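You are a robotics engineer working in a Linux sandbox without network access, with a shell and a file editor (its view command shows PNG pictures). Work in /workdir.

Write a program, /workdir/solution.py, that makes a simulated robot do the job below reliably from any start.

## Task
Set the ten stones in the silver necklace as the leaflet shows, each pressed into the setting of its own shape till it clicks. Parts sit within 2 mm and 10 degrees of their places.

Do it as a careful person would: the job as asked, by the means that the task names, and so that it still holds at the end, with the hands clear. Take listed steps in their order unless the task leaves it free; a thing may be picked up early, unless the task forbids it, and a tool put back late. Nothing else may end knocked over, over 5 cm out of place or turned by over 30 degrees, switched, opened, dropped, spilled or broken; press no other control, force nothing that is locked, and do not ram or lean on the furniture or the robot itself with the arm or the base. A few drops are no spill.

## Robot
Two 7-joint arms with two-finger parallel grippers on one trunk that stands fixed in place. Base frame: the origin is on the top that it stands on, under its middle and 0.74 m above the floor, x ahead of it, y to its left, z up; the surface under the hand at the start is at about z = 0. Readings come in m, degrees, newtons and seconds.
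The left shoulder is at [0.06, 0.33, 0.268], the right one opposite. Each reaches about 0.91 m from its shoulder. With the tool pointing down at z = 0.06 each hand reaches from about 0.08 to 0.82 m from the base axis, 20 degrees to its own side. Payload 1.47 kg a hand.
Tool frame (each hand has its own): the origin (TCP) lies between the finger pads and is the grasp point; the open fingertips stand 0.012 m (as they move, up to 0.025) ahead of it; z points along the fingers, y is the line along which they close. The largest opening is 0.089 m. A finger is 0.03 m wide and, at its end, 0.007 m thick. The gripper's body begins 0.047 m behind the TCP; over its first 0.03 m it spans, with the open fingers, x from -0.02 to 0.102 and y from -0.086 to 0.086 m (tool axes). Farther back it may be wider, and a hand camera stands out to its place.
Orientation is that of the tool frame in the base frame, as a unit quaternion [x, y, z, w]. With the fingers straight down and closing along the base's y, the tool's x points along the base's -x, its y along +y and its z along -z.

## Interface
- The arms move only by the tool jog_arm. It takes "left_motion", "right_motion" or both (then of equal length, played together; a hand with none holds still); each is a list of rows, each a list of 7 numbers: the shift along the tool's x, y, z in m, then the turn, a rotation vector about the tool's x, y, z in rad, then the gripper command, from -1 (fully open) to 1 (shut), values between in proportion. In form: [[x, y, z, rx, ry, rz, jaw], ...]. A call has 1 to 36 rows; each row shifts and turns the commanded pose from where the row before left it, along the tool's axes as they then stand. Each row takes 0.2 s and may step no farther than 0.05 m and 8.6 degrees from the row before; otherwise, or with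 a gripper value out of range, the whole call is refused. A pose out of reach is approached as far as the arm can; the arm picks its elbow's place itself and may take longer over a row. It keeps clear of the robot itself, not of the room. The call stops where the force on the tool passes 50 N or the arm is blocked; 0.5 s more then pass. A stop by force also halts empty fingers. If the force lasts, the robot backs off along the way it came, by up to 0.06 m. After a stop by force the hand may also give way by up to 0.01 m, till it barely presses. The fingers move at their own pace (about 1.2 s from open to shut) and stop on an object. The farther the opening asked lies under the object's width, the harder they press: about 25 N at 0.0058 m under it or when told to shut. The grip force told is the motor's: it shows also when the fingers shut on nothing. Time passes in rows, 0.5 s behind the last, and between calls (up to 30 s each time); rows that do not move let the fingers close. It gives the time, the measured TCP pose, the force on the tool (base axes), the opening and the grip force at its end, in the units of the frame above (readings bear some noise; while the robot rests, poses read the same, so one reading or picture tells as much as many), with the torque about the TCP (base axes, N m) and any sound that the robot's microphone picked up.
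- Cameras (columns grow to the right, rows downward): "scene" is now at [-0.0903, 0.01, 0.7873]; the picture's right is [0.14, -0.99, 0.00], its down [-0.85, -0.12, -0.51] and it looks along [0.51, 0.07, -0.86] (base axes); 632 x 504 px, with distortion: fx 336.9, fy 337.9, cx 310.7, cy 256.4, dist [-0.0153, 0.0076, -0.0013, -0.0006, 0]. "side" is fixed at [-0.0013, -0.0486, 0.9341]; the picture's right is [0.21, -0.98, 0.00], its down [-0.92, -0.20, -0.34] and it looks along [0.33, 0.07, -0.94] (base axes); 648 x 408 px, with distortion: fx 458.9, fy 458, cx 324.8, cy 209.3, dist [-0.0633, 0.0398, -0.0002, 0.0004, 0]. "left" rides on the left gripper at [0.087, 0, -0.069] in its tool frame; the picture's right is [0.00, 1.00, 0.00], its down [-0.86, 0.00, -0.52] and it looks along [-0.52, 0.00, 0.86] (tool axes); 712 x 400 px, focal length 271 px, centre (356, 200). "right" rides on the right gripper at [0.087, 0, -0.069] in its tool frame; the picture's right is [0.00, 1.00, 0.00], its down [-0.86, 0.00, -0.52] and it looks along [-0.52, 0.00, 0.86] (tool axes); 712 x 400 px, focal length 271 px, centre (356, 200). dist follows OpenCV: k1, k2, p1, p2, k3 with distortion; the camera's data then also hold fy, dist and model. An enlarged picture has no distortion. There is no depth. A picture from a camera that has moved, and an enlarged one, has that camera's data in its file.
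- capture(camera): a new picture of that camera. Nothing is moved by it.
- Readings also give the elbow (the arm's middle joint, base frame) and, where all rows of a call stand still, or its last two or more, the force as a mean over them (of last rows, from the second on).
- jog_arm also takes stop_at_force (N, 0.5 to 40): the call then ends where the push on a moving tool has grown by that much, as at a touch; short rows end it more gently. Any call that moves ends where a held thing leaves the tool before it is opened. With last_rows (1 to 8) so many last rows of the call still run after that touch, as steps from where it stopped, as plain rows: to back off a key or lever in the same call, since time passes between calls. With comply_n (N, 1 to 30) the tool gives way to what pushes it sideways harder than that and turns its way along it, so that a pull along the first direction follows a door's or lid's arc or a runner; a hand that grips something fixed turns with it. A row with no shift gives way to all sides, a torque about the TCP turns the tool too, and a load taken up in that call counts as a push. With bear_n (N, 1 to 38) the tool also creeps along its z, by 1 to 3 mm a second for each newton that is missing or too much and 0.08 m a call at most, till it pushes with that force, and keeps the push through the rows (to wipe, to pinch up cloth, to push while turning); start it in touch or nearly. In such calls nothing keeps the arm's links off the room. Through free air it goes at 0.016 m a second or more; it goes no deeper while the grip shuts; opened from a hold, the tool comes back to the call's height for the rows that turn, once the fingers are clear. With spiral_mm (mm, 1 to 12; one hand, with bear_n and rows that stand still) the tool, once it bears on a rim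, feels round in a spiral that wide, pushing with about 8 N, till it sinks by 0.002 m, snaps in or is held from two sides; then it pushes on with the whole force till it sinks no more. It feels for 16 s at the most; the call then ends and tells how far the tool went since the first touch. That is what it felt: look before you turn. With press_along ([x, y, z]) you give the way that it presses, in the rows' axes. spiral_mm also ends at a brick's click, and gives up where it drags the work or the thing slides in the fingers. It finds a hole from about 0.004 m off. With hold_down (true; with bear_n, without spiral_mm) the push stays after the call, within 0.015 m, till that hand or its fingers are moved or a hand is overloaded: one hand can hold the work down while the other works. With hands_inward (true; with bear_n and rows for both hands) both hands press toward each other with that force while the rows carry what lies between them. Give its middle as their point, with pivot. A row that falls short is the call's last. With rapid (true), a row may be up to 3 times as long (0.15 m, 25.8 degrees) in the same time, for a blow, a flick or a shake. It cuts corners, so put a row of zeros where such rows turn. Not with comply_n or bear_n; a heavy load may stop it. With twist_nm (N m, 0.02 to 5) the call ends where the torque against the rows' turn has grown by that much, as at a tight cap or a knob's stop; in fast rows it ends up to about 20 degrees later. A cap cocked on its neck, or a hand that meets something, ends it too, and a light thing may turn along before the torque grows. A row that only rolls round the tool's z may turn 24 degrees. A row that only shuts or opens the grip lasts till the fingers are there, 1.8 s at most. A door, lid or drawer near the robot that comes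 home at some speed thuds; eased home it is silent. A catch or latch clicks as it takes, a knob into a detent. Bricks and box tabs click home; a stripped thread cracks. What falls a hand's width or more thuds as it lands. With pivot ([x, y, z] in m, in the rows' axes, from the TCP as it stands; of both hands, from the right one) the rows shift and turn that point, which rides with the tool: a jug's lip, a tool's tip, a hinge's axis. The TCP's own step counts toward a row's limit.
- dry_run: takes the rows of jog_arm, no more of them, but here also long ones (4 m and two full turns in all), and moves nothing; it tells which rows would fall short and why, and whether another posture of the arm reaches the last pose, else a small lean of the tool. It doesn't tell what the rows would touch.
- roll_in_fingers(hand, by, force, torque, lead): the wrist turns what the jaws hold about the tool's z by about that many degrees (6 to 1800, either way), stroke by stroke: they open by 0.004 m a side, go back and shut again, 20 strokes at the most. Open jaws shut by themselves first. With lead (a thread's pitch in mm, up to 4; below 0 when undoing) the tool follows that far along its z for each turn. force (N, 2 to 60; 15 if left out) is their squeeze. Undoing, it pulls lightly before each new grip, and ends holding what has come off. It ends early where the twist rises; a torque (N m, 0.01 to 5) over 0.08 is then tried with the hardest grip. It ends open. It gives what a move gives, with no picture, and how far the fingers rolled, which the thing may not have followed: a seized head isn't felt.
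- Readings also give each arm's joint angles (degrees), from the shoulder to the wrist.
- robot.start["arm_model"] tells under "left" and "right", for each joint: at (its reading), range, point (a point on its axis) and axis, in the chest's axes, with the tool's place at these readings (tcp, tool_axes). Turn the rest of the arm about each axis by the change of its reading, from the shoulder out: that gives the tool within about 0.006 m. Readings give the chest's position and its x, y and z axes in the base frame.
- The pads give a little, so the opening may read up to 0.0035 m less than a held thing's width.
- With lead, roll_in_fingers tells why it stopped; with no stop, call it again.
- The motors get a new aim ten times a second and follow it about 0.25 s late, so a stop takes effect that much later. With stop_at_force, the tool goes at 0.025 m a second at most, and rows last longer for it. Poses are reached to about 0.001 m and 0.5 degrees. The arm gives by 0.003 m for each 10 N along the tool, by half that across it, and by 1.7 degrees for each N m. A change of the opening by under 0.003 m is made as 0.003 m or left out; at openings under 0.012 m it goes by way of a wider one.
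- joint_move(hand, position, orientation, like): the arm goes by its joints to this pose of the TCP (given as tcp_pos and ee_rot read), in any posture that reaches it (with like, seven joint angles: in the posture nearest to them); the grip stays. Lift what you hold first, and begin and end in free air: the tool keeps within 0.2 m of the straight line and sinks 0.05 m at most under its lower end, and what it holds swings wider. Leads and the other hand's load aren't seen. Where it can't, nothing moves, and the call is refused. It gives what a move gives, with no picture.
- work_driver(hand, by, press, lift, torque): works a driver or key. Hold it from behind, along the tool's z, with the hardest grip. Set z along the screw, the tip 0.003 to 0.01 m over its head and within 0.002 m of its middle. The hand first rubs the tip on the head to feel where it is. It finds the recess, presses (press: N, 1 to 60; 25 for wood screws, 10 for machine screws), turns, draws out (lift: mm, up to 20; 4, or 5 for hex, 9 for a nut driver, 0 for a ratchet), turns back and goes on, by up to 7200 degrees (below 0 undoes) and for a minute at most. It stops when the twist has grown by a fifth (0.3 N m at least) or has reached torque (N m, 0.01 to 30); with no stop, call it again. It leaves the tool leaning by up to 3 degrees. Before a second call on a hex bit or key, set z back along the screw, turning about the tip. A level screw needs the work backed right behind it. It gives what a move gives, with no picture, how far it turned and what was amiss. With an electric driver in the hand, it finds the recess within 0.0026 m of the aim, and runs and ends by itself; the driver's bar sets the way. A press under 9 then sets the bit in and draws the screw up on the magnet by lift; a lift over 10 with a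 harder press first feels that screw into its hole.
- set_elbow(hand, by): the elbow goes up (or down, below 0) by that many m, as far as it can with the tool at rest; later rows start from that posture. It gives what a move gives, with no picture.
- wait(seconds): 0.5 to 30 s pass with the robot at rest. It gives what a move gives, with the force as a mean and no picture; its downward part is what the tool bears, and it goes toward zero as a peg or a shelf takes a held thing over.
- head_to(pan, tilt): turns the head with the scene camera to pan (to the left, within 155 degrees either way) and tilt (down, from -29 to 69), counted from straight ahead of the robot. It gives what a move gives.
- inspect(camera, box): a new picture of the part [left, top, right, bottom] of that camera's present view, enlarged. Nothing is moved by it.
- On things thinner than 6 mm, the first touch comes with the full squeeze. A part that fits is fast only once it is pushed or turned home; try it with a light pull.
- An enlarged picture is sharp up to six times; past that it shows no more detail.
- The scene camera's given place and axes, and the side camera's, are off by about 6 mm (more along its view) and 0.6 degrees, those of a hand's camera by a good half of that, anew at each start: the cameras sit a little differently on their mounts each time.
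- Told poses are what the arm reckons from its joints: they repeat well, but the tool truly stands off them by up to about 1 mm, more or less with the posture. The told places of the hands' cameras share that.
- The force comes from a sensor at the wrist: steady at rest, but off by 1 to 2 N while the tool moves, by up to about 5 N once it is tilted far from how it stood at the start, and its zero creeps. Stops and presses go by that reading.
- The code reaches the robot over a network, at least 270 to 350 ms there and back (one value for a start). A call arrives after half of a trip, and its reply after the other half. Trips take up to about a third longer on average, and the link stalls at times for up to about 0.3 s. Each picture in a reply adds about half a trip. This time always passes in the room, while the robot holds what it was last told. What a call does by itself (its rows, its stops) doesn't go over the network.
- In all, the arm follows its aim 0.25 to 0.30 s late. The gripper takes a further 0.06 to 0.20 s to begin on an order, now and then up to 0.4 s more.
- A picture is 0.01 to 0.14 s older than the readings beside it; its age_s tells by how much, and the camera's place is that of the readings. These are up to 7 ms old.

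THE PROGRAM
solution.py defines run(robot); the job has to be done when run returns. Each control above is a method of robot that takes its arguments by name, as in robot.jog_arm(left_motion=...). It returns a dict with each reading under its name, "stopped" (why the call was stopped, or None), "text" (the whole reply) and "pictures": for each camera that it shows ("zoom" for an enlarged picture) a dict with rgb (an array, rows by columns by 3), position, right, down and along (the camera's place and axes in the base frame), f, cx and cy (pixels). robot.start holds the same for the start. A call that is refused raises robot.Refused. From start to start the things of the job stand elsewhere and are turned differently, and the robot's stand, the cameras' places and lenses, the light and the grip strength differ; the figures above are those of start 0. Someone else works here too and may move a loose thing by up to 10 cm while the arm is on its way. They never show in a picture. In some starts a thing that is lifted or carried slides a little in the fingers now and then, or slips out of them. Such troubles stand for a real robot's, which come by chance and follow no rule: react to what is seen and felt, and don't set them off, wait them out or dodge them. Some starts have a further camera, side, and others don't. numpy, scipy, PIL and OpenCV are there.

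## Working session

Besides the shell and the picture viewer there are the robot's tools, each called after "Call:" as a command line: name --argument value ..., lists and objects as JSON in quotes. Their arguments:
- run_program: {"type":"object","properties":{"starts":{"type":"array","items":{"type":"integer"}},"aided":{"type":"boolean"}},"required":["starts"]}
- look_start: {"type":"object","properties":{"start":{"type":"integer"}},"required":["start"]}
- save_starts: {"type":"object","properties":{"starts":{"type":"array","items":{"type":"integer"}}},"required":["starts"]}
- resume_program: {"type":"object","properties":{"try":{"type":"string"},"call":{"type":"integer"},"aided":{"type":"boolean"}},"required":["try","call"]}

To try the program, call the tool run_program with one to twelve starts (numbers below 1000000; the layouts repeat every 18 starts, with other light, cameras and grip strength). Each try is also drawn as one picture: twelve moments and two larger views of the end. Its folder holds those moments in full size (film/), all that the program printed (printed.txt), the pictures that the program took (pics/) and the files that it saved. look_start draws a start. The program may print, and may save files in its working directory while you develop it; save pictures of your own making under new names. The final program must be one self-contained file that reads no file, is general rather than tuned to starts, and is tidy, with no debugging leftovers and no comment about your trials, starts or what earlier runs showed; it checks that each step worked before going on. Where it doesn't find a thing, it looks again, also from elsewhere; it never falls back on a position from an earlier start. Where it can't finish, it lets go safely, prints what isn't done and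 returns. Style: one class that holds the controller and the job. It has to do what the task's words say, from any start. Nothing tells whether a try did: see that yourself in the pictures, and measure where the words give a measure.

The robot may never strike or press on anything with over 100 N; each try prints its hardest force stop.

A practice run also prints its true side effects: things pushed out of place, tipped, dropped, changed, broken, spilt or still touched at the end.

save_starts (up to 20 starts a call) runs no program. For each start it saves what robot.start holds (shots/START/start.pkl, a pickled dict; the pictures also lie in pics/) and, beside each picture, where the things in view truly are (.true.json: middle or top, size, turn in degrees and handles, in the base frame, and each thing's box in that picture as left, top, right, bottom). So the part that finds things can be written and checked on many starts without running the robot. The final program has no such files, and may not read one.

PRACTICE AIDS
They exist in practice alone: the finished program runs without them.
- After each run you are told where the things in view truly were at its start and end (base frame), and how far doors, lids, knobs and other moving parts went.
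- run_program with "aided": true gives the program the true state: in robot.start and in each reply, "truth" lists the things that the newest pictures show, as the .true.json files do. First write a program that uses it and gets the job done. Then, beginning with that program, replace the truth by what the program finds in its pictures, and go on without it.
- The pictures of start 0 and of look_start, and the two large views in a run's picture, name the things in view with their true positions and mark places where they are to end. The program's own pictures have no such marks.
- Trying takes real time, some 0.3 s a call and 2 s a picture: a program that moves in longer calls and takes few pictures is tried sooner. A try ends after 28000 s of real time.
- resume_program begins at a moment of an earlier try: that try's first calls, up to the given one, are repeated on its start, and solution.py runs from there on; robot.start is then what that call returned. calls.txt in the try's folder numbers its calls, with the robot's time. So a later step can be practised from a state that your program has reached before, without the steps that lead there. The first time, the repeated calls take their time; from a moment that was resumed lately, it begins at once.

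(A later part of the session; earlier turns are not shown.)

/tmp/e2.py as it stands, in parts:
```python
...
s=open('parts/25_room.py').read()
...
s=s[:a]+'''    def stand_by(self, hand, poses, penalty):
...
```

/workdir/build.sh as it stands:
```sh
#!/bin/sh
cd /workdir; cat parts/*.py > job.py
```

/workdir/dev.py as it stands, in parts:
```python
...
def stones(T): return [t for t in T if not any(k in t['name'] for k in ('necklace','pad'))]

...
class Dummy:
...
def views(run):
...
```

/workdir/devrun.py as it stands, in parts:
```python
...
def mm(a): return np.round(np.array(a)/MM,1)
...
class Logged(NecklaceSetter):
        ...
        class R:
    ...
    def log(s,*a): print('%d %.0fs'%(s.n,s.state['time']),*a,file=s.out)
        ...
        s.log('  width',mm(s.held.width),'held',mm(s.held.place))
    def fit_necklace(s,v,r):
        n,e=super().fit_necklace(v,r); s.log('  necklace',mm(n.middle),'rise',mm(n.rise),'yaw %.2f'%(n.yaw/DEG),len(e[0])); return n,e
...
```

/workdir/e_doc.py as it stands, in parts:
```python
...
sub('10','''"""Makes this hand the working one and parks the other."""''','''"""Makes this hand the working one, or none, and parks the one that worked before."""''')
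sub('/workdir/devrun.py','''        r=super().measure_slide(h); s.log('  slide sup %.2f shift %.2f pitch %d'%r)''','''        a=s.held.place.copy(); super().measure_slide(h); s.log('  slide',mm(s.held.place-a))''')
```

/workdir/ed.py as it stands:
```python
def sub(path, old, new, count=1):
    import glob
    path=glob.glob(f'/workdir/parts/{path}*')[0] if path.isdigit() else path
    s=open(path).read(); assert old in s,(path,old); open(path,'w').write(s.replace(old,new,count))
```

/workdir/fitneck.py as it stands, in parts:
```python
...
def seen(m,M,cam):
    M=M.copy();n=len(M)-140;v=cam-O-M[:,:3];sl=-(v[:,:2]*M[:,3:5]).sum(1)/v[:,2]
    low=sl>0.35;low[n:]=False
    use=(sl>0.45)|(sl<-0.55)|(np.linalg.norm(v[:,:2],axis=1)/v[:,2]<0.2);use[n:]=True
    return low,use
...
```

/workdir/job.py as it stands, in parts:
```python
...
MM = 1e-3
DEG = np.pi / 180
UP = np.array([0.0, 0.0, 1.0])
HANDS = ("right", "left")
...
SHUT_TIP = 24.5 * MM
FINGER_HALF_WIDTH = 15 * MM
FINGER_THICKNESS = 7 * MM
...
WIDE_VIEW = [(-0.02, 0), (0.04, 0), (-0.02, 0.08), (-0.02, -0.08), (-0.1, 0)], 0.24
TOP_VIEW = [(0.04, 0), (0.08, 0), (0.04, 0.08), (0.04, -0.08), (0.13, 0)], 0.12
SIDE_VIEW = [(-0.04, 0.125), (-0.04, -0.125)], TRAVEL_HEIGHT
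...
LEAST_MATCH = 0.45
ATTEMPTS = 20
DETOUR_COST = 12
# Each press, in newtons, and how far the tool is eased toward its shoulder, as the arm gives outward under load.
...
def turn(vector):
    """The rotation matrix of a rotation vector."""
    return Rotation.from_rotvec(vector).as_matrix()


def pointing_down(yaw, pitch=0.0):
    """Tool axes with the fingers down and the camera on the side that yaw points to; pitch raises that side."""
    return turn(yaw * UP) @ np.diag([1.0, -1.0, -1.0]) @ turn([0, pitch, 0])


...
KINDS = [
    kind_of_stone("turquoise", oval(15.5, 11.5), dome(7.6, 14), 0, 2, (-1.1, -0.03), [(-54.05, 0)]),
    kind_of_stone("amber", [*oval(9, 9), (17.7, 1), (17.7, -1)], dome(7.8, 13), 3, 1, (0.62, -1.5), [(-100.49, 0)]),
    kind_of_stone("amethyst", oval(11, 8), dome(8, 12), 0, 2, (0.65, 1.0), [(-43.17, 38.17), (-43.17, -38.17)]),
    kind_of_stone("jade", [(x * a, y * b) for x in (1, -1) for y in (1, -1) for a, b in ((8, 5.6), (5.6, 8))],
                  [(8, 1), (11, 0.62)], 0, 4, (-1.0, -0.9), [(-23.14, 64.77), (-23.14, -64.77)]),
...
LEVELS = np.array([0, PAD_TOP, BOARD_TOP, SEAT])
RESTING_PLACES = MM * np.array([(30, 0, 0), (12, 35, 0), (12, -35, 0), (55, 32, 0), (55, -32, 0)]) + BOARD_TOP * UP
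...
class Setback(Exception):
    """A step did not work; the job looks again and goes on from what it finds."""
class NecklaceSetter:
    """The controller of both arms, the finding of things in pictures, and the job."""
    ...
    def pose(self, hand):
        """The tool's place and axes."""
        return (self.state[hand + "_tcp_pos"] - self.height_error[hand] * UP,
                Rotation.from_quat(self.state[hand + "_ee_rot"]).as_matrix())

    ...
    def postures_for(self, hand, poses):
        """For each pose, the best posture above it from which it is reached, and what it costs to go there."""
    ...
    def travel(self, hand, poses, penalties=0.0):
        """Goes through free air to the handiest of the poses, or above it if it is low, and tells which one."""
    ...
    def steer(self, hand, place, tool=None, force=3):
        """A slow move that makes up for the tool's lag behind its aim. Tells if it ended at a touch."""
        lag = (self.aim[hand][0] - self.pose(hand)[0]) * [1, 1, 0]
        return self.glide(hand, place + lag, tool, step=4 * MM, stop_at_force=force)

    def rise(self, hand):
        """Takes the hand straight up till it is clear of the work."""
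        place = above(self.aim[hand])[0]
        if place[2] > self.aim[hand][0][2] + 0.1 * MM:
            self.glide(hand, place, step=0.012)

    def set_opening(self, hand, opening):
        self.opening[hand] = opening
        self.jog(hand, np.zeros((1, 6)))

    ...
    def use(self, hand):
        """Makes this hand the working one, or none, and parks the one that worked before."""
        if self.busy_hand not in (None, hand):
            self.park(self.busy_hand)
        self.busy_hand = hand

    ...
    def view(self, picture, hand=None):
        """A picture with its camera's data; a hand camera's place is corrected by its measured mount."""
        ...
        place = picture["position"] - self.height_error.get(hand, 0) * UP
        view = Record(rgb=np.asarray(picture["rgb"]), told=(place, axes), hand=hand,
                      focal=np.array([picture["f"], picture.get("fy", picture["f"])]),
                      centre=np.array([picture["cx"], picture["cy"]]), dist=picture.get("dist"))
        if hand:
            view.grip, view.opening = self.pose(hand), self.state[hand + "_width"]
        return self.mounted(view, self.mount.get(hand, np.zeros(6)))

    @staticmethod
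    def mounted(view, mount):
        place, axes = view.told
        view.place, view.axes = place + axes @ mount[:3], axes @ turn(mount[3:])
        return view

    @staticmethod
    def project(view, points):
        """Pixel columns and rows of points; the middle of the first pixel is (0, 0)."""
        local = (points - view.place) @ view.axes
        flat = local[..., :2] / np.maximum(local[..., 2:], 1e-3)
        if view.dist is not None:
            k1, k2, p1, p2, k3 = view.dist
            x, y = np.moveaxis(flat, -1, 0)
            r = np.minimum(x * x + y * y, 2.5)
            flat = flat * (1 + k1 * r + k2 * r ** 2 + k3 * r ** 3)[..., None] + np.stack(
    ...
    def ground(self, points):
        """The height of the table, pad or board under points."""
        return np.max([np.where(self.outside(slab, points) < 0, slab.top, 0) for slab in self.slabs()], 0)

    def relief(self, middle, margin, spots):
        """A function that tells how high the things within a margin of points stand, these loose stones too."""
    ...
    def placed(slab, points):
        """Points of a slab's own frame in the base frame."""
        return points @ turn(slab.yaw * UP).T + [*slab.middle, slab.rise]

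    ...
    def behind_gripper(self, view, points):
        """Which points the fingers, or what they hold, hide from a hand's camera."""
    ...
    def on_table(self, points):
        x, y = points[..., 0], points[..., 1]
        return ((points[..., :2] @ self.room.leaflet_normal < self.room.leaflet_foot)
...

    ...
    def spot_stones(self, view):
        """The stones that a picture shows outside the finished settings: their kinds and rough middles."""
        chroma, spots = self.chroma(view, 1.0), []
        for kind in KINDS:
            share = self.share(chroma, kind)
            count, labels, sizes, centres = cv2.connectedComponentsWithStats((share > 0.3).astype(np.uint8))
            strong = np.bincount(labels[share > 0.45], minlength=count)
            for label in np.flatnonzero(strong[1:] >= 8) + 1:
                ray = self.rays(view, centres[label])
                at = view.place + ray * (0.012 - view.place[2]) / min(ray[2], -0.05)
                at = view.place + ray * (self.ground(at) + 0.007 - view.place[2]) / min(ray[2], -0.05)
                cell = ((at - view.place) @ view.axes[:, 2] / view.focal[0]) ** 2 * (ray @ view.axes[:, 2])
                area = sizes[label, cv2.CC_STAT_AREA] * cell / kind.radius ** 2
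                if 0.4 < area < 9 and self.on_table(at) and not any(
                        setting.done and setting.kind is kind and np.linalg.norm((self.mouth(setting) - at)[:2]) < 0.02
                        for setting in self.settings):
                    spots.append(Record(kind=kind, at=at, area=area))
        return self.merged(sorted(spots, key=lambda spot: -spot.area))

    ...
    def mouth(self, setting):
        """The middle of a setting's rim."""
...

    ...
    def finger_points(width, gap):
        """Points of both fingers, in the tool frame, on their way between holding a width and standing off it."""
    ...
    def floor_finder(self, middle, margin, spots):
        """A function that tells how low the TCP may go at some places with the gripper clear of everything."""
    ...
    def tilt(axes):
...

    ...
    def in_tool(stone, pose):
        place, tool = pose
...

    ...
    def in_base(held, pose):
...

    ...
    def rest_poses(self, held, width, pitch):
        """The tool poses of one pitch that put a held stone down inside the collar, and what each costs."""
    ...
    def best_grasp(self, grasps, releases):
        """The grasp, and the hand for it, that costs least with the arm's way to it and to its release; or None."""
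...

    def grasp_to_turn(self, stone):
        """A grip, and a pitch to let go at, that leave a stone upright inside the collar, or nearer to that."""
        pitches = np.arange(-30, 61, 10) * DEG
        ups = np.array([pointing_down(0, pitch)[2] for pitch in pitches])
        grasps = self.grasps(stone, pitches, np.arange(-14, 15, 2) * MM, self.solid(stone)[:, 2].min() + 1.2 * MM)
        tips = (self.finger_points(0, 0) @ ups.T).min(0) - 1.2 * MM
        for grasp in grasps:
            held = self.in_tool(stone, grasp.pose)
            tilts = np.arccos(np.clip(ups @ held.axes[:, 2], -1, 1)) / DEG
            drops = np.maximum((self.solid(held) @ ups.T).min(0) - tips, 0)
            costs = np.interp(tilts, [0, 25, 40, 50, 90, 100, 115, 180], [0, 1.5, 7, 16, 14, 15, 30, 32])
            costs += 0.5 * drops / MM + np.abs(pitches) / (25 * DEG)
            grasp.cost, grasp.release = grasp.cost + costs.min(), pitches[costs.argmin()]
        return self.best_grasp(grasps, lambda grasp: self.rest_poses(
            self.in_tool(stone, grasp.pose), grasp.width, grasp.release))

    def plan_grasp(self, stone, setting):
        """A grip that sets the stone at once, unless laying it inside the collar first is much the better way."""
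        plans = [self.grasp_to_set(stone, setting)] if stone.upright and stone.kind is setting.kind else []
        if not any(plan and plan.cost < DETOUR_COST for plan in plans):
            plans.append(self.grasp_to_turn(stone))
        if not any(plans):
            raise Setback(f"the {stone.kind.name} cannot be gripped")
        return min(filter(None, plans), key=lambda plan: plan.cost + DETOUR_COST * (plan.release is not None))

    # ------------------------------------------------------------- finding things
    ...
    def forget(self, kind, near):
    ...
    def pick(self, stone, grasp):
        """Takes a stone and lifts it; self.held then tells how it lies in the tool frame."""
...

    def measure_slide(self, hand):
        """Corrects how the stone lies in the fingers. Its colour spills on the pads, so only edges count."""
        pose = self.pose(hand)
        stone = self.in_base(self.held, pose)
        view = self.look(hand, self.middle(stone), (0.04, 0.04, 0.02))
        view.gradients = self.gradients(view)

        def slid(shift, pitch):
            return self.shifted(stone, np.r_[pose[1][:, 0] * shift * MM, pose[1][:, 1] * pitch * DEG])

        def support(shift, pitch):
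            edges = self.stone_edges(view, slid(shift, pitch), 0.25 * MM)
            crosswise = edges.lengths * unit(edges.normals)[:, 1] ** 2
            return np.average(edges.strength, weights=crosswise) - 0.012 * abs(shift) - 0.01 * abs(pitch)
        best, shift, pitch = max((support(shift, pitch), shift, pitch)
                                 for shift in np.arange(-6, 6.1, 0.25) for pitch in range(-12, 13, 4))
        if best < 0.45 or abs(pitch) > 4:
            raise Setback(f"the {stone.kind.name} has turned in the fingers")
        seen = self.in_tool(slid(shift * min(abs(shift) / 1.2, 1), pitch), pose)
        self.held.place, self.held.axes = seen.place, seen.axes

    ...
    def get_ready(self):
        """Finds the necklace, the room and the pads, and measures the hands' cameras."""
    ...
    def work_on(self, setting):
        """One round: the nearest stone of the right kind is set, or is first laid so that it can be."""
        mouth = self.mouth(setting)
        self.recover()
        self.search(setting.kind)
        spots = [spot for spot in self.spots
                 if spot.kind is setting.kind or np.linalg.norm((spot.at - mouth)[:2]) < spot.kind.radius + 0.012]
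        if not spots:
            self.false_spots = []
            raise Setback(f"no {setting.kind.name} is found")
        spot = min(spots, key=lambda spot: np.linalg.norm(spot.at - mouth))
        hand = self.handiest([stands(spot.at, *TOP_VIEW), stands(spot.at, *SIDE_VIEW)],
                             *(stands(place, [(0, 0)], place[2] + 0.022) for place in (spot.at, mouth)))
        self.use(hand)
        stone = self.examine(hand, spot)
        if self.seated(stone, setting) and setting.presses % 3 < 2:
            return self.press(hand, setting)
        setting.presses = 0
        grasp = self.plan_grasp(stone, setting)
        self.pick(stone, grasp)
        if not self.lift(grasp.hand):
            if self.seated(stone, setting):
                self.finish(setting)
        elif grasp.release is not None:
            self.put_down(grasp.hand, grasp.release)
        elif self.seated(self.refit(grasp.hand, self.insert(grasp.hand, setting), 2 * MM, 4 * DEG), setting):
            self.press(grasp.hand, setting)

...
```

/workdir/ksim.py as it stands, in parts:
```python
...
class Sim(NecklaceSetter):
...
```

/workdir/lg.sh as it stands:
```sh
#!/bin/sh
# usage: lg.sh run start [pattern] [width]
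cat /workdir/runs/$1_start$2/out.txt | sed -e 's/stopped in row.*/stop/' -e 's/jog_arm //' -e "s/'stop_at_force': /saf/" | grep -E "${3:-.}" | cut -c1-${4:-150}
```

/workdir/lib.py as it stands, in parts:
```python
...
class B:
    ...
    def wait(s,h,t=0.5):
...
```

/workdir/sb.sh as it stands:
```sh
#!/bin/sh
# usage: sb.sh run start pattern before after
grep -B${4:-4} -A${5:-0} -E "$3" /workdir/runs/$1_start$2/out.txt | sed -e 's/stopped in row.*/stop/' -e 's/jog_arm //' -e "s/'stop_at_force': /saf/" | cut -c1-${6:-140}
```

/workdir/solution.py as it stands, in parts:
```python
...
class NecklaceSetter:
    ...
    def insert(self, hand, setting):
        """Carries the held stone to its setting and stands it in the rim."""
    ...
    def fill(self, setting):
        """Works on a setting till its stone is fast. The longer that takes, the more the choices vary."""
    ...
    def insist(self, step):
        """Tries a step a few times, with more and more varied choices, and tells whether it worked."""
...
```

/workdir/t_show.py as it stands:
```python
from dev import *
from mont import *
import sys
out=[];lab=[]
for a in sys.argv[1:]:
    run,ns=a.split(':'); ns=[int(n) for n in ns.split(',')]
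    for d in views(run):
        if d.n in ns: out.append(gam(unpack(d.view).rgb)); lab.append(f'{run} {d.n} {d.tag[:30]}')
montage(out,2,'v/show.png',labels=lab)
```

```bash
cd /workdir && ./sb.sh 034 2032 "^528 " 3 0 130 | head -5; python - <<'E'
from dev import *
for run,ns in (('034_start2032',(528,574)),('034_start2042',(211,))):
    for d in views(run):
        if d.n in ns: print(run,d.n,d.middle,[(t['name'][-6:],t['centre']) for t in stones(d.truth)])
E
python t_show.py 034_start2032:527,528 034_start2042:210 034_start2017:397,399,401,403 
```

```text
513 856s scan left [ 80.6 400.4   0. ] 2
520 867s scan right [ 240.6 -359.6    0. ] 2
523 871s scan right [  80.6 -359.6    0. ] 4
528 879s SETBACK the lapis is not where it was work_on/examine/close_up
528 879s == work lapis [  4.2 -81.4   0. ]
034_start2032 528 [0.2651 0.161  0.007 ] [('quoise', [0.206, 0.02, 0.028]), ('r drop', [0.164, 0.02, 0.028]), ('ethyst', [0.217, -0.018, 0.028]), ('ethyst', [0.217, 0.058, 0.028]), ('e jade', [0.237, 0.085, 0.027]), ('e jade', [0.237, -0.045, 0.027]), (' lapis', [0.264, 0.101, 0.028]), (' lapis', [0.124, 0.223, 0.008]), ('nelian', [0.332, 0.238, 0.006]), ('nelian', [0.285, -0.197, 0.014])]
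034_start2032 574 [0.265  0.1607 0.007 ] [('quoise', [0.206, 0.02, 0.028]), ('r drop', [0.164, 0.02, 0.028]), ('ethyst', [0.217, -0.018, 0.028]), ('ethyst', [0.217, 0.058, 0.028]), ('e jade', [0.237, 0.085, 0.027]), ('e jade', [0.237, -0.045, 0.027]), (' lapis', [0.264, 0.101, 0.028]), (' lapis', [0.124, 0.223, 0.008]), ('nelian', [0.332, 0.238, 0.006]), ('nelian', [0.285, -0.197, 0.014])]
034_start2042 211 [0.3062 0.2178 0.007 ] [('quoise', [0.206, -0.08, 0.028]), ('r drop', [0.164, -0.08, 0.028]), ('ethyst', [0.175, -0.278, 0.014]), ('ethyst', [0.217, -0.042, 0.028]), ('e jade', [0.226, 0.135, 0.014]), ('e jade', [0.296, -0.329, 0.014]), (' lapis', [0.269, -0.216, 0.006]), (' lapis', [0.308, 0.217, 0.006]), ('nelian', [0.262, 0.211, 0.007]), ('nelian', [0.325, -0.316, 0.014])]
```

View /workdir/v/show.png

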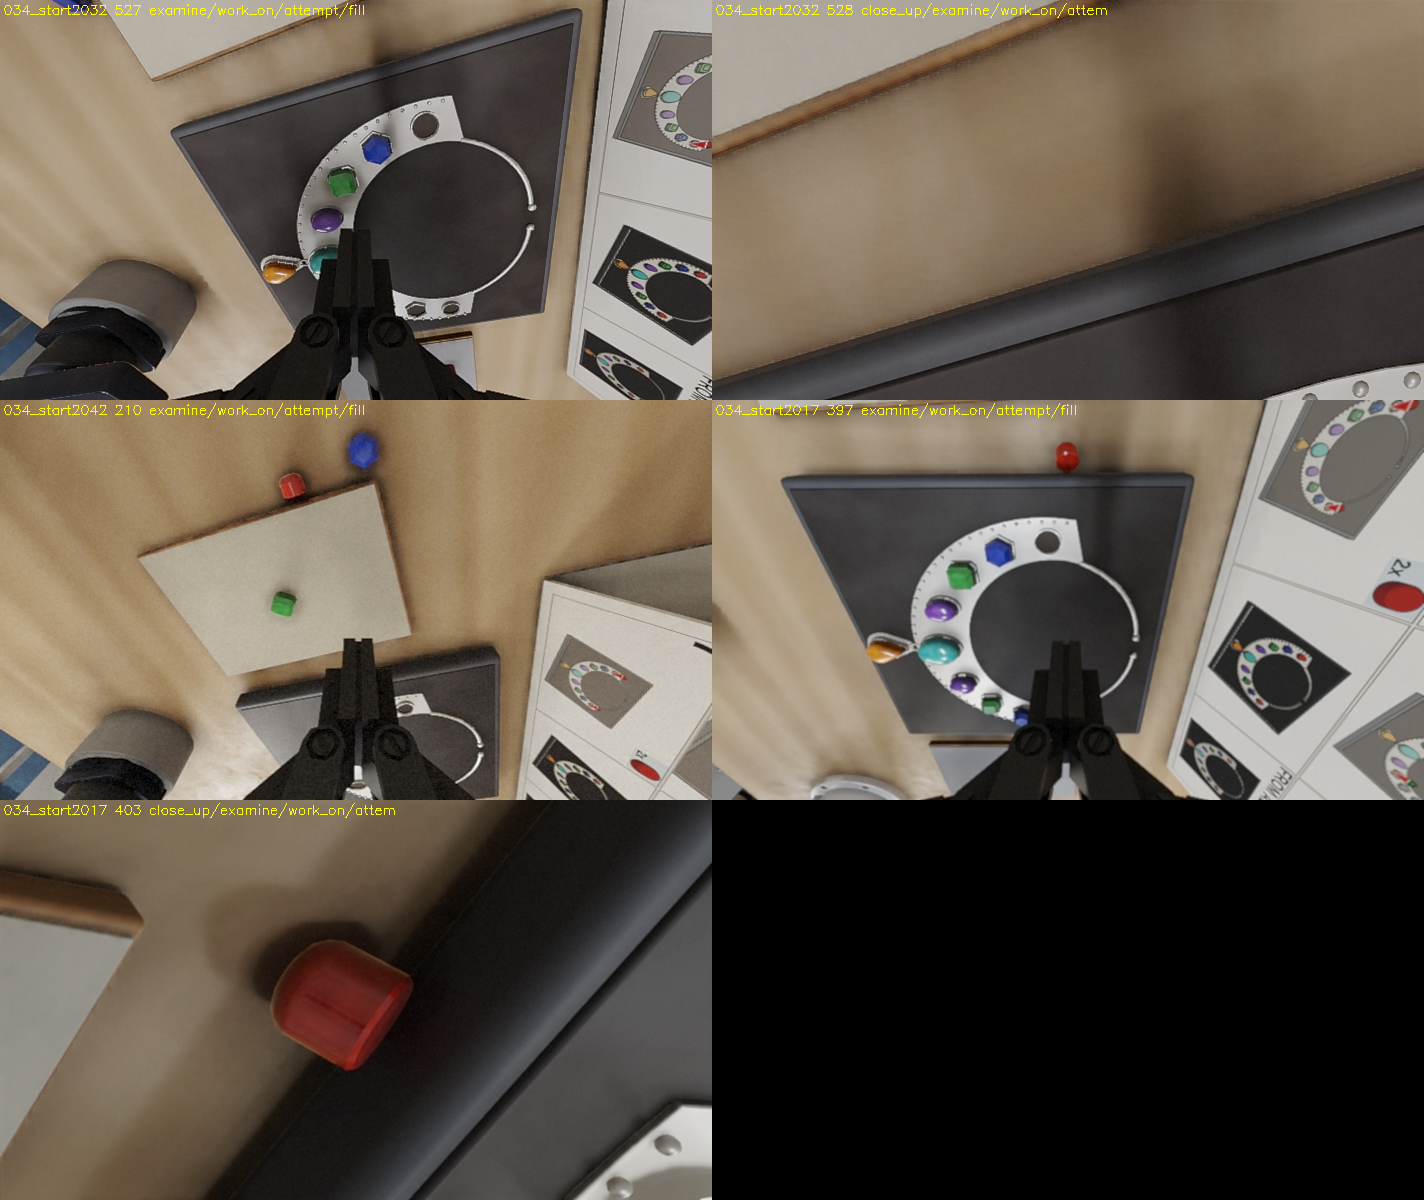

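```bash
cd /workdir && export OMP_NUM_THREADS=1 && cat > t_side.py <<'E'
from ksim import *
def stable(kind):
    from scipy.spatial import Delaunay
    C=kind.corners; H=ConvexHull(C); o=C.mean(0); tet=[(abs(np.linalg.det(C[t]-o)),(C[t].sum(0)+o)/4) for t in H.simplices]
    com=sum(v*c for v,c in tet)/sum(v for v,c in tet); out=[]
    for t,e in zip(H.simplices,H.equations):
        n=e[:3]; p=com-n*(n@com+e[3]); b=np.linalg.lstsq(np.vstack([C[t].T*1e3,np.ones(3)]),np.r_[p*1e3,1],rcond=None)[0]
        if b.min()>-1e-6 and not any(n@m>0.999 for m in out): out.append(n)
    return com,out
def lying(kind,n,at,yaw):
    A=turn(yaw*UP)@Rotation.align_vectors([-UP],[n])[0].as_matrix(); s=Record(kind=kind,place=np.zeros(3),axes=A,upright=False)
    s.place=np.r_[at[:2]-(A@kind.middle)[:2],at[2]-(kind.corners@A[2]).min()]; return s
def ready(n):
    j=Sim(n); j.get_ready(); j.spots=[]; j.S=[]; return j
if __name__=='__main__':
    j=ready(0)
    for k in KINDS:
        com,N=stable(k); seen=[]
        for n in N:
            key=(round(np.degrees(np.arccos(-n[2]))),round(abs(np.degrees(np.arctan2(abs(n[1]),n[0] if k.turns==1 else abs(n[0]))))%(360/k.turns)))
            if key[0]==0 or key in seen or (k.turns>6 and key[0] in [s[0] for s in seen]): continue
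            seen.append(key); s=lying(k,n,j.placed(j.necklace,RESTING_PLACES[0]),0.3)
            g=j.grasp_to_turn(s)
            t=j.tilt(j.in_base(j.in_tool(s,g.pose),(np.zeros(3),pointing_down(0,g.release))).axes)/DEG
            print(k.name[:4],key,'cost %.1f w %.1f play %.1f p %.0f>%.0f -> %.0f'%(g.cost,g.width/MM,g.play/MM,g.pitch/DEG,g.release/DEG,t))
E
python t_side.py
```

```text
turq (90, 87) cost 7.9 w 31.0 play 1.2 p -20>50 -> 20
turq (90, 5) cost 6.3 w 23.1 play 0.1 p 40>-30 -> 20
turq (169, 87) cost 20.8 w 31.0 play 0.7 p -30>50 -> 89
turq (180, 0) cost 20.4 w 23.0 play -0.0 p -30>60 -> 90
ambe (90, 0) cost 7.0 w 18.0 play 0.0 p -10>60 -> 20
ambe (90, 63) cost 15.0 w 13.0 play -0.0 p 0>0 -> 90
ambe (151, 63) cost 20.5 w 19.5 play 1.1 p -20>50 -> 91
ambe (90, 176) cost 7.5 w 18.0 play 0.0 p -10>60 -> 20
ambe (111, 63) cost 20.3 w 18.7 play 2.7 p -10>20 -> 94
ambe (130, 63) cost 19.9 w 19.3 play 1.6 p -10>40 -> 93
ambe (90, 169) cost 7.5 w 18.0 play -0.0 p -10>60 -> 20
ambe (168, 79) cost 21.7 w 27.1 play 0.8 p -10>60 -> 98
ambe (169, 94) cost 21.5 w 26.7 play 0.7 p -20>50 -> 99
ambe (171, 176) cost 20.7 w 18.0 play 0.0 p -20>60 -> 91
ambe (167, 71) cost 21.3 w 19.0 play 0.8 p -20>60 -> 92
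ambe (171, 161) cost 20.5 w 18.0 play -0.0 p -20>60 -> 91
ambe (167, 64) cost 21.4 w 19.0 play 0.8 p 50>-30 -> 90
ambe (170, 116) cost 21.8 w 18.7 play 0.6 p -20>60 -> 92
ambe (171, 139) cost 20.6 w 18.3 play 0.0 p -20>60 -> 91
ambe (169, 101) cost 21.8 w 27.0 play 0.8 p -10>60 -> 99
ambe (168, 86) cost 21.2 w 26.7 play 0.7 p -10>60 -> 98
ambe (171, 154) cost 20.6 w 18.0 play 0.0 p -20>60 -> 91
ambe (170, 131) cost 21.6 w 18.4 play 0.3 p -20>60 -> 91
ambe (180, 0) cost 20.7 w 18.0 play 0.0 p -20>60 -> 100
ambe (170, 109) cost 22.5 w 19.0 play 1.0 p -20>60 -> 100
amet (90, 87) cost 9.0 w 22.0 play 0.9 p 60>-10 -> 20
amet (90, 5) cost 7.2 w 16.1 play 0.1 p -20>50 -> 20
amet (117, 87) cost 13.3 w 22.0 play 0.1 p 60>-30 -> 27
amet (170, 87) cost 21.6 w 22.0 play 0.4 p -10>60 -> 100
amet (180, 0) cost 21.4 w 16.0 play 0.0 p -20>60 -> 100
jade (90, 0) cost 6.9 w 16.0 play 0.0 p -20>50 -> 20
jade (90, 45) cost 7.7 w 19.2 play 0.1 p -10>60 -> 20
jade (135, 0) cost 17.4 w 16.0 play -0.0 p 20>-20 -> 95
jade (180, 0) cost 21.4 w 16.0 play 0.0 p 60>-20 -> 100
lapi (90, 0) cost 10.2 w 18.0 play 1.2 p 0>60 -> 30
lapi (90, 60) cost 9.6 w 18.0 play 1.2 p 60>-10 -> 20
lapi (129, 0) cost 18.5 w 18.0 play 0.9 p -10>20 -> 99
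lapi (129, 60) cost 18.4 w 17.6 play 0.6 p 20>-30 -> 89
lapi (180, 0) cost 20.9 w 15.6 play 0.0 p 60>-20 -> 100
carn (90, 4) cost 8.6 w 14.0 play 0.0 p -10>60 -> 20
carn (115, 4) cost 12.5 w 14.0 play -0.0 p 60>-30 -> 25
carn (169, 4) cost 21.1 w 14.0 play -0.0 p -10>60 -> 99
carn (180, 0) cost 23.3 w 14.0 play 0.0 p -20>60 -> 100
```

```bash
cd /workdir && export OMP_NUM_THREADS=1 && cat > e_shove.py <<'E'
from ed import sub
sub('00','(0.04, -0.08), (0.13, 0)], 0.12','(0.04, -0.08), (0.08, 0.06), (0.08, -0.06), (-0.01, 0)], 0.12')
sub('00','ATTEMPTS = 20\n','ATTEMPTS = 30\nSHOVE = 0.03\n')
sub('45','''                at = view.place + ray * (0.012 - view.place[2]) / min(ray[2], -0.05)
                at = view.place + ray * (self.ground(at) + 0.007 - view.place[2]) / min(ray[2], -0.05)
''','''                hits = view.place + np.outer(LEVELS + 0.007 - view.place[2], ray / min(ray[2], -0.05))
                at = hits[self.ground(hits) >= LEVELS][-1]
''')
sub('45','''                if 0.4 < area < 9 and self.on_table(at) and not any(
                        setting.done and setting.kind is kind and np.linalg.norm((self.mouth(setting) - at)[:2]) < 0.02
                        for setting in self.settings):
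''','''                is_set = any(np.linalg.norm(np.cross(self.mouth(setting) + 0.005 * UP - view.place, ray)) < 0.015
                             for setting in self.settings if setting.done and setting.kind is kind)
                if 0.4 < area < 9 and self.on_table(at) and not is_set:
''')
sub('50','''        for grasp in grasps:
            held = self.in_tool(stone, grasp.pose)
            tilts = np.arccos(np.clip(ups @ held.axes[:, 2], -1, 1)) / DEG
            drops = np.maximum((self.solid(held) @ ups.T).min(0) - tips, 0)
            costs = np.interp(tilts, [0, 25, 40, 50, 90, 100, 115, 180], [0, 1.5, 7, 16, 14, 15, 30, 32])
            costs += 0.5 * drops / MM + np.abs(pitches) / (25 * DEG)
            grasp.cost, grasp.release = grasp.cost + costs.min(), pitches[costs.argmin()]
        return self.best_grasp(grasps, lambda grasp: self.rest_poses(
            self.in_tool(stone, grasp.pose), grasp.width, grasp.release))
''','''        inside = np.linalg.norm(self.placed(self.necklace, RESTING_PLACES) - self.middle(stone), axis=1).min() < 0.025
        worst = max(self.work_left(stone.axes[2, 2]) - 1, 7) if inside else np.inf
        for grasp in grasps:
            held = self.in_tool(stone, grasp.pose)
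            drops = np.maximum((self.solid(held) @ ups.T).min(0) - tips, 0)
            left = self.work_left(ups @ held.axes[:, 2])
            costs = np.where(left < worst, left + 0.5 * drops / MM + np.abs(pitches) / (25 * DEG), np.inf)
            grasp.cost, grasp.release = grasp.cost + costs.min(), pitches[costs.argmin()]
        return self.best_grasp([grasp for grasp in grasps if grasp.cost < np.inf], lambda grasp: self.rest_poses(
            self.in_tool(stone, grasp.pose), grasp.width, grasp.release))
''')
sub('50','''    def grasp_to_turn(self, stone):
''','''    @staticmethod
    def work_left(cosine):
        """What it costs to let go of a stone at a tilt, given by its cosine: it falls on its base, side or crown."""
        tilt = np.arccos(np.clip(cosine, -1, 1)) / DEG
        return np.interp(tilt, [0, 25, 40, 50, 90, 100, 115, 180], [0, 1.5, 7, 16, 14, 15, 30, 32])

    def grasp_to_turn(self, stone):
''')
sub('50','''is much the better way."""''','''is much the better way.

        None if no grip gets the stone any further."""''')
sub('50','''        if not any(plans):
            raise Setback(f"the {stone.kind.name} cannot be gripped")
        return min(filter(None, plans), key=lambda plan: plan.cost + DETOUR_COST * (plan.release is not None))
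''','''        return min(filter(None, plans), key=lambda plan: plan.cost + DETOUR_COST * (plan.release is not None),
                   default=None)

    def shoves(self, stone):
        """Ways to push a stone to more room with shut fingers. One on its side is pushed over onto its base."""
        solid, middle, others = self.solid(stone), self.middle(stone), self.others(stone)
        foot, top = solid[:, 2].min(), solid[:, 2].max()
        floor, fingers = self.floor_finder(middle, 1.5 * MM, others), self.finger_points(0, 0)
        under, around = self.relief(middle, 0, others), self.relief(middle, 0.02, others)
        on_side = abs(self.tilt(stone.axes) - 90 * DEG) < 15 * DEG
        wanted, found = SHUT_TIP + (top - 4 * MM if on_side else foot + 3 * MM), []
        for heading in np.arange(0, 360, 15) * DEG:
            way = turn(heading * UP)[:, 0]
            steps = np.linspace(0, SHOVE, 13)[:, None] * way
            bumps = (under(solid + steps[:, None]) - solid[:, 2]).max(1)
            end = middle + steps[-1]
            cost = ((bumps.max() - max(bumps[0], 0)) / MM + (around(end) - under(end)) / (4 * MM)
                    + abs(under(end) - foot) / (3 * MM) + 15 * on_side * (way @ stone.axes[:, 2]))
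            for side, reach in zip((0, 90, 180, 270), (FINGER_HALF_WIDTH, FINGER_THICKNESS) * 2):
                tool = pointing_down(heading + side * DEG)
                start = middle + way * (((solid - middle) @ way).min() - reach - 4 * MM)
                start[2] = max(floor(start + steps, tool, fingers).max(), wanted)
                if start[2] - SHUT_TIP < top - 2.5 * MM:
                    found.append(Record(pose=(start, tool), way=way, cost=cost + (start[2] - wanted + reach / 4) / MM))
        return found
''')
sub('60','''    def measure_slide(self, hand):
''','''    def shove(self, stone):
        """Pushes a stone that no grip can help, so that it comes to lie otherwise."""
        shoves = self.shoves(stone)
        if not shoves:
            raise Setback(f"the {stone.kind.name} can be neither gripped nor pushed")
        poses, costs = [shove.pose for shove in shoves], np.array([shove.cost for shove in shoves])
        hand = min(HANDS, key=lambda hand: (self.postures_for(hand, poses)[1] + costs).min())
        self.use(hand)
        self.set_opening(hand, 0)
        shove = shoves[self.travel(hand, poses, costs)]
        if self.steer(hand, shove.pose[0]):
            raise Setback(f"the fingers do not get down beside the {stone.kind.name}")
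        self.steer(hand, shove.pose[0] + SHOVE * shove.way, force=4)
        pushed = max((self.pose(hand)[0] - shove.pose[0]) @ shove.way - 4 * MM, 0)
        self.rise(hand)
        self.forget(stone.kind, self.middle(stone))
        self.spots.append(Record(kind=stone.kind, at=self.middle(stone) + pushed * shove.way))

    def measure_slide(self, hand):
''')
sub('60','''        self.pick(stone, grasp)
''','''        if grasp is None:
            return self.shove(stone)
        self.pick(stone, grasp)
''')
sub('/workdir/devrun.py','''    def fit_necklace(s,v,r):''','''    def shove(s,st):
        s.log('SHOVE',st.kind.name,mm(s.middle(st)),'tilt %.0f'%(s.tilt(st.axes)/DEG)); super().shove(st); s.log('  shoved to',mm(s.spots[-1].at))
    def fit_necklace(s,v,r):''')
E
python e_shove.py && ./build.sh && awk 'length>120{print FILENAME": "FNR": "length}' job.py; python - <<'E'
from dev import *
j=NecklaceSetter(Dummy); v=j.view(Dummy.start['pictures']['left'],'left'); p,R=j.pose('left')
for name,(offs,h) in dict(wide=WIDE_VIEW,top=TOP_VIEW,side=SIDE_VIEW).items():
    v.opening=0.03
    for z in (0.006,0.03):
        P=np.array([p+R@np.r_[o,h-z] for o in offs]); print(name,z,j.project(v,P).round().tolist(),j.behind_gripper(v,P))
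E
grep -n "resume\|def run" devrun.py | head; ./lg.sh 034 2016 "== work amber" | sed -n '4,6p'
```

```text
wide 0.006 [[356.0, 144.0], [355.0, 89.0], [424.0, 144.0], [287.0, 144.0], [356.0, 203.0]] [False False False False False]
wide 0.03 [[356.0, 152.0], [355.0, 93.0], [429.0, 152.0], [282.0, 152.0], [356.0, 213.0]] [False False False False False]
top 0.006 [[355.0, 119.0], [355.0, 51.0], [475.0, 119.0], [236.0, 119.0], [457.0, 51.0], [254.0, 51.0], [355.0, 185.0]] [False False False False False False False]
top 0.03 [[355.0, 130.0], [355.0, 53.0], [491.0, 130.0], [220.0, 130.0], [472.0, 53.0], [239.0, 53.0], [355.0, 202.0]] [False False False False False False False]
side 0.006 [[535.0, 250.0], [176.0, 250.0]] [False False]
side 0.03 [[557.0, 276.0], [154.0, 276.0]] [False False]
61:def run(robot):
186 344s == work amber [-100.5    0.     0. ]
207 385s == work amber [-100.5    0.     0. ]
228 424s == work amber [-100.5    0.     0. ]
```

```bash
cd /workdir && cat > dev_resume.py <<'E'
import sys; sys.path.insert(0,'/workdir')
from devrun import *
def run(robot):
    cfg=json.load(open('/workdir/resume.json')); now=robot.start
    class R:
        Refused=robot.Refused; start=pickle.load(open('/workdir/shots/%d/start.pkl'%cfg['start'],'rb'))
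        def __getattr__(r,n): return getattr(robot,n)
    j=Logged(R()); j.state=robot.wait(seconds=0.5); j.aim={h:j.pose(h) for h in HANDS}
    for h in HANDS: j.opening[h]=j.state[h+'_width']; j.rise(h)
    for s in j.settings[:cfg['done']]: s.done=True
    j.settings=j.settings[:10]
    try:
        j.insist(j.get_ready)
        for s in j.settings[cfg['done']:cfg['done']+cfg['count']]: j.fill(s); j.log('DONE' if s.done else 'FAILED')
    except Exception: j.log(traceback.format_exc()); raise
E
cp dev_resume.py solution.py; echo '{"start":2016,"done":1,"count":1}' > resume.json
```

```text
(no output)
```

Call:
save_starts --starts '[2016,2017]'

```text
shots/2016: start.pkl, pics/000_scene.true.json, pics/000_right.true.json, pics/000_left.true.json, pics/000_side.true.json
shots/2017: start.pkl, pics/000_scene.true.json, pics/000_right.true.json, pics/000_left.true.json, pics/000_side.true.json
```

Call:
resume_program --try "034_start2016" --call 207 --aided true

```text
start 2016: the program ran to its end; ended at 1400 s after 537 calls; force stops 0; side effects: none; picture: runs/036_start2016/film.png
truly, at the start (base frame, m): large oval turquoise middle [0.246, 0.187, 0.015], turned -120.0 degrees; amber drop middle [0.381, -0.13, 0.006], turned 93.0 degrees; oval amethyst middle [0.341, -0.226, 0.014], turned -103.0 degrees; oval amethyst middle [0.233, 0.319, 0.006], turned 96.0 degrees; square jade middle [0.321, 0.169, 0.006], turned -42.0 degrees; square jade middle [0.386, -0.235, 0.014], turned -90.0 degrees; six-sided lapis middle [0.301, -0.235, 0.014], turned 82.0 degrees; six-sided lapis middle [0.323, 0.304, 0.014], turned 78.0 degrees; round carnelian middle [0.428, 0.266, 0.006], turned -73.0 degrees; round carnelian middle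 [0.431, -0.164, 0.007], turned -79.0 degrees; cream stone pad middle [0.33, 0.245, 0.004], turned -90.0 degrees; grey stone pad middle [0.33, -0.205, 0.004], turned -90.0 degrees; necklace leaflet middle [0.619, -0.001, 0.133], turned -91.0 degrees; silver necklace middle [0.36, 0.02, 0.013], turned -90.0 degrees
truly, at the end (base frame, m): large oval turquoise middle [0.306, 0.02, 0.028], turned 90.0 degrees; amber drop middle [0.401, 0.021, 0.027], turned 81.0 degrees; oval amethyst middle [0.341, -0.226, 0.014], turned -103.0 degrees; oval amethyst middle [0.233, 0.319, 0.006], turned 96.0 degrees; square jade middle [0.321, 0.169, 0.006], turned -42.0 degrees; square jade middle [0.386, -0.235, 0.014], turned -90.0 degrees; six-sided lapis middle [0.301, -0.235, 0.014], turned 82.0 degrees; six-sided lapis middle [0.323, 0.304, 0.014], turned 78.0 degrees; round carnelian middle [0.428, 0.266, 0.006], turned -73.0 degrees; round carnelian middle [0.431, -0.164, 0.007], turned -79.0 degrees; silver necklace middle [0.36, 0.02, 0.013], turned -90.0 degrees; necklace leaflet middle [0.619, -0.001, 0.133], turned -91.0 degrees; cream stone pad middle [0.33, 0.245, 0.004], turned -90.0 degrees; grey stone pad middle [0.33, -0.205, 0.004], turned -90.0 degrees
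Setback: the right hand does not feel the necklace's board
Setback: the right hand does not feel the necklace's board
```

```bash
cd /workdir && ./lg.sh 036 2016 "." 150 | grep -v "necklace \[" | head -60
```

```text
14 409s     {saf3} z 62.2 [0.1, -0.2, 1.8] stop
15 413s SETBACK the right hand does not feel the necklace's board get_ready/measure_height
29 436s     {saf3} z 61.5 [0.0, -0.1, 1.5] stop
30 440s SETBACK the right hand does not feel the necklace's board get_ready/measure_height
42 460s     {saf3} z 44.4 [-0.4, -0.6, 1.5] stop
55 484s scan right [ 360.5 -203.    -0. ] 5
62 496s     {saf3} z 44.3 [0.2, 0.3, 0.9] stop
76 525s scan left [360.8 245.5  -0. ] 9
76 525s HEIGHT {'right': -0.1, 'left': -0.2}
76 525s ready namespace(middle=array([0.3602, 0.0205]), yaw=np.float64(-0.0029109407228361073), half=array([0.1225, 0.125 ]), top=0.02, rise=np.float6
76 525s == work amber [-100.5    0.     0. ]
85 538s pose left amber [389.   14.2  28.8] tilt 90 yaw 31 sup 0.82 patch 11.5 lead 32.5 TRUE d[-0. -1.  0.] tilt 90 yaw 120.0
85 538s SHOVE amber [389.1  21.8  26.9] tilt 90
90 550s     {saf4} z 60.5 [-0.8, 0.7, 3.9] stop
91 553s   shoved to [393.5  14.1  26.9]
91 553s == work amber [-100.5    0.     0. ]
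100 567s pose left amber [389.   13.7  28.7] tilt 89 yaw 31 sup 0.85 patch 7.2 lead 33.8 TRUE d[-0. -0. -0.] tilt 90 yaw 121.0
100 567s SHOVE amber [389.1  21.3  27.1] tilt 89
104 576s     {saf4} z 60.0 [-0.1, 0.8, 2.0] stop
105 579s   shoved to [393.1  14.5  27.1]
105 579s == work amber [-100.5    0.     0. ]
114 591s pose left amber [389.5  13.8  28.6] tilt 88 yaw 31 sup 0.81 patch 10.2 lead 26.0 TRUE d[-1. -0. -0.] tilt 90 yaw 121.0
114 591s SHOVE amber [389.6  21.5  27.1] tilt 88
119 601s     {saf4} z 58.1 [0.1, 0.2, 1.0] stop
120 604s   shoved to [391.6  18.   27.1]
120 604s == work amber [-100.5    0.     0. ]
128 616s pose left amber [389.2  13.7  28.5] tilt 89 yaw 33 sup 0.84 patch 7.9 lead 34.7 TRUE d[-0. -0.  0.] tilt 90 yaw 122.0
128 616s SHOVE amber [389.1  21.3  26.9] tilt 89
132 624s     {saf4} z 57.4 [0.4, 0.0, -0.1] stop
133 627s   shoved to [391.2  17.7  26.9]
133 627s == work amber [-100.5    0.     0. ]
140 639s pose left amber [389.9  13.4  28.7] tilt 89 yaw 33 sup 0.81 patch 9.7 lead 28.1 TRUE d[-1. -0. -0.] tilt 90 yaw 123.0
140 639s SHOVE amber [389.7  21.1  27.1] tilt 89
145 648s     {saf4} z 58.5 [0.2, 0.8, 1.3] stop
146 652s   shoved to [391.2  15.3  27.1]
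146 652s == work amber [-100.5    0.     0. ]
154 664s pose left amber [389.4  13.5  28.9] tilt 90 yaw 34 sup 0.83 patch 5.6 lead 31.0 TRUE d[-0. -0. -0.] tilt 90 yaw 124.0
154 664s SHOVE amber [389.   21.1  27. ] tilt 90
158 673s     {saf4} z 60.1 [-0.1, 0.9, 2.5] stop
159 676s   shoved to [393.2  13.8  27. ]
159 676s == work amber [-100.5    0.     0. ]
172 698s pose right amber [390.1  15.   28.9] tilt 90 yaw 35 sup 0.79 patch 6.0 lead 29.3 TRUE d[-1. -2. -0.] tilt 90 yaw 125.0
172 698s SHOVE amber [389.7  22.6  27.1] tilt 90
176 710s     {saf4} z 60.3 [-1.2, 0.1, 2.7] stop
177 713s   shoved to [394.2  14.8  27.1]
177 713s == work amber [-100.5    0.     0. ]
185 725s pose right amber [390.4  15.3  29. ] tilt 89 yaw 39 sup 0.86 patch 6.4 lead 29.4 TRUE d[-0. -2. -0.] tilt 90 yaw 128.0
185 725s SHOVE amber [389.4  22.9  27.3] tilt 89
191 737s     {saf4} z 60.1 [-0.6, 0.5, 2.4] stop
192 740s   shoved to [393.2  16.4  27.3]
192 740s == work amber [-100.5    0.     0. ]
205 761s pose left amber [390.2  13.8  28.6] tilt 90 yaw 39 sup 0.81 patch 6.4 lead 40.4 TRUE d[-0. -0.  0.] tilt 90 yaw 129.0
205 761s SHOVE amber [389.2  21.4  26.8] tilt 90
209 772s     {saf4} z 58.6 [-0.2, 0.7, 1.6] stop
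210 775s   shoved to [394.8  18.1  26.8]
210 775s == work amber [-100.5    0.     0. ]
220 789s pose left amber [391.7  13.3  28.8] tilt 89 yaw 45 sup 0.85 patch 9.9 lead 31.2 TRUE d[ 0. -1. -0.] tilt 90 yaw 135.0
220 789s SHOVE amber [390.   20.7  27.1] tilt 89
224 800s     {saf4} z 58.3 [0.1, 0.2, 1.1] stop
225 803s   shoved to [394.4  18.1  27.1]
```

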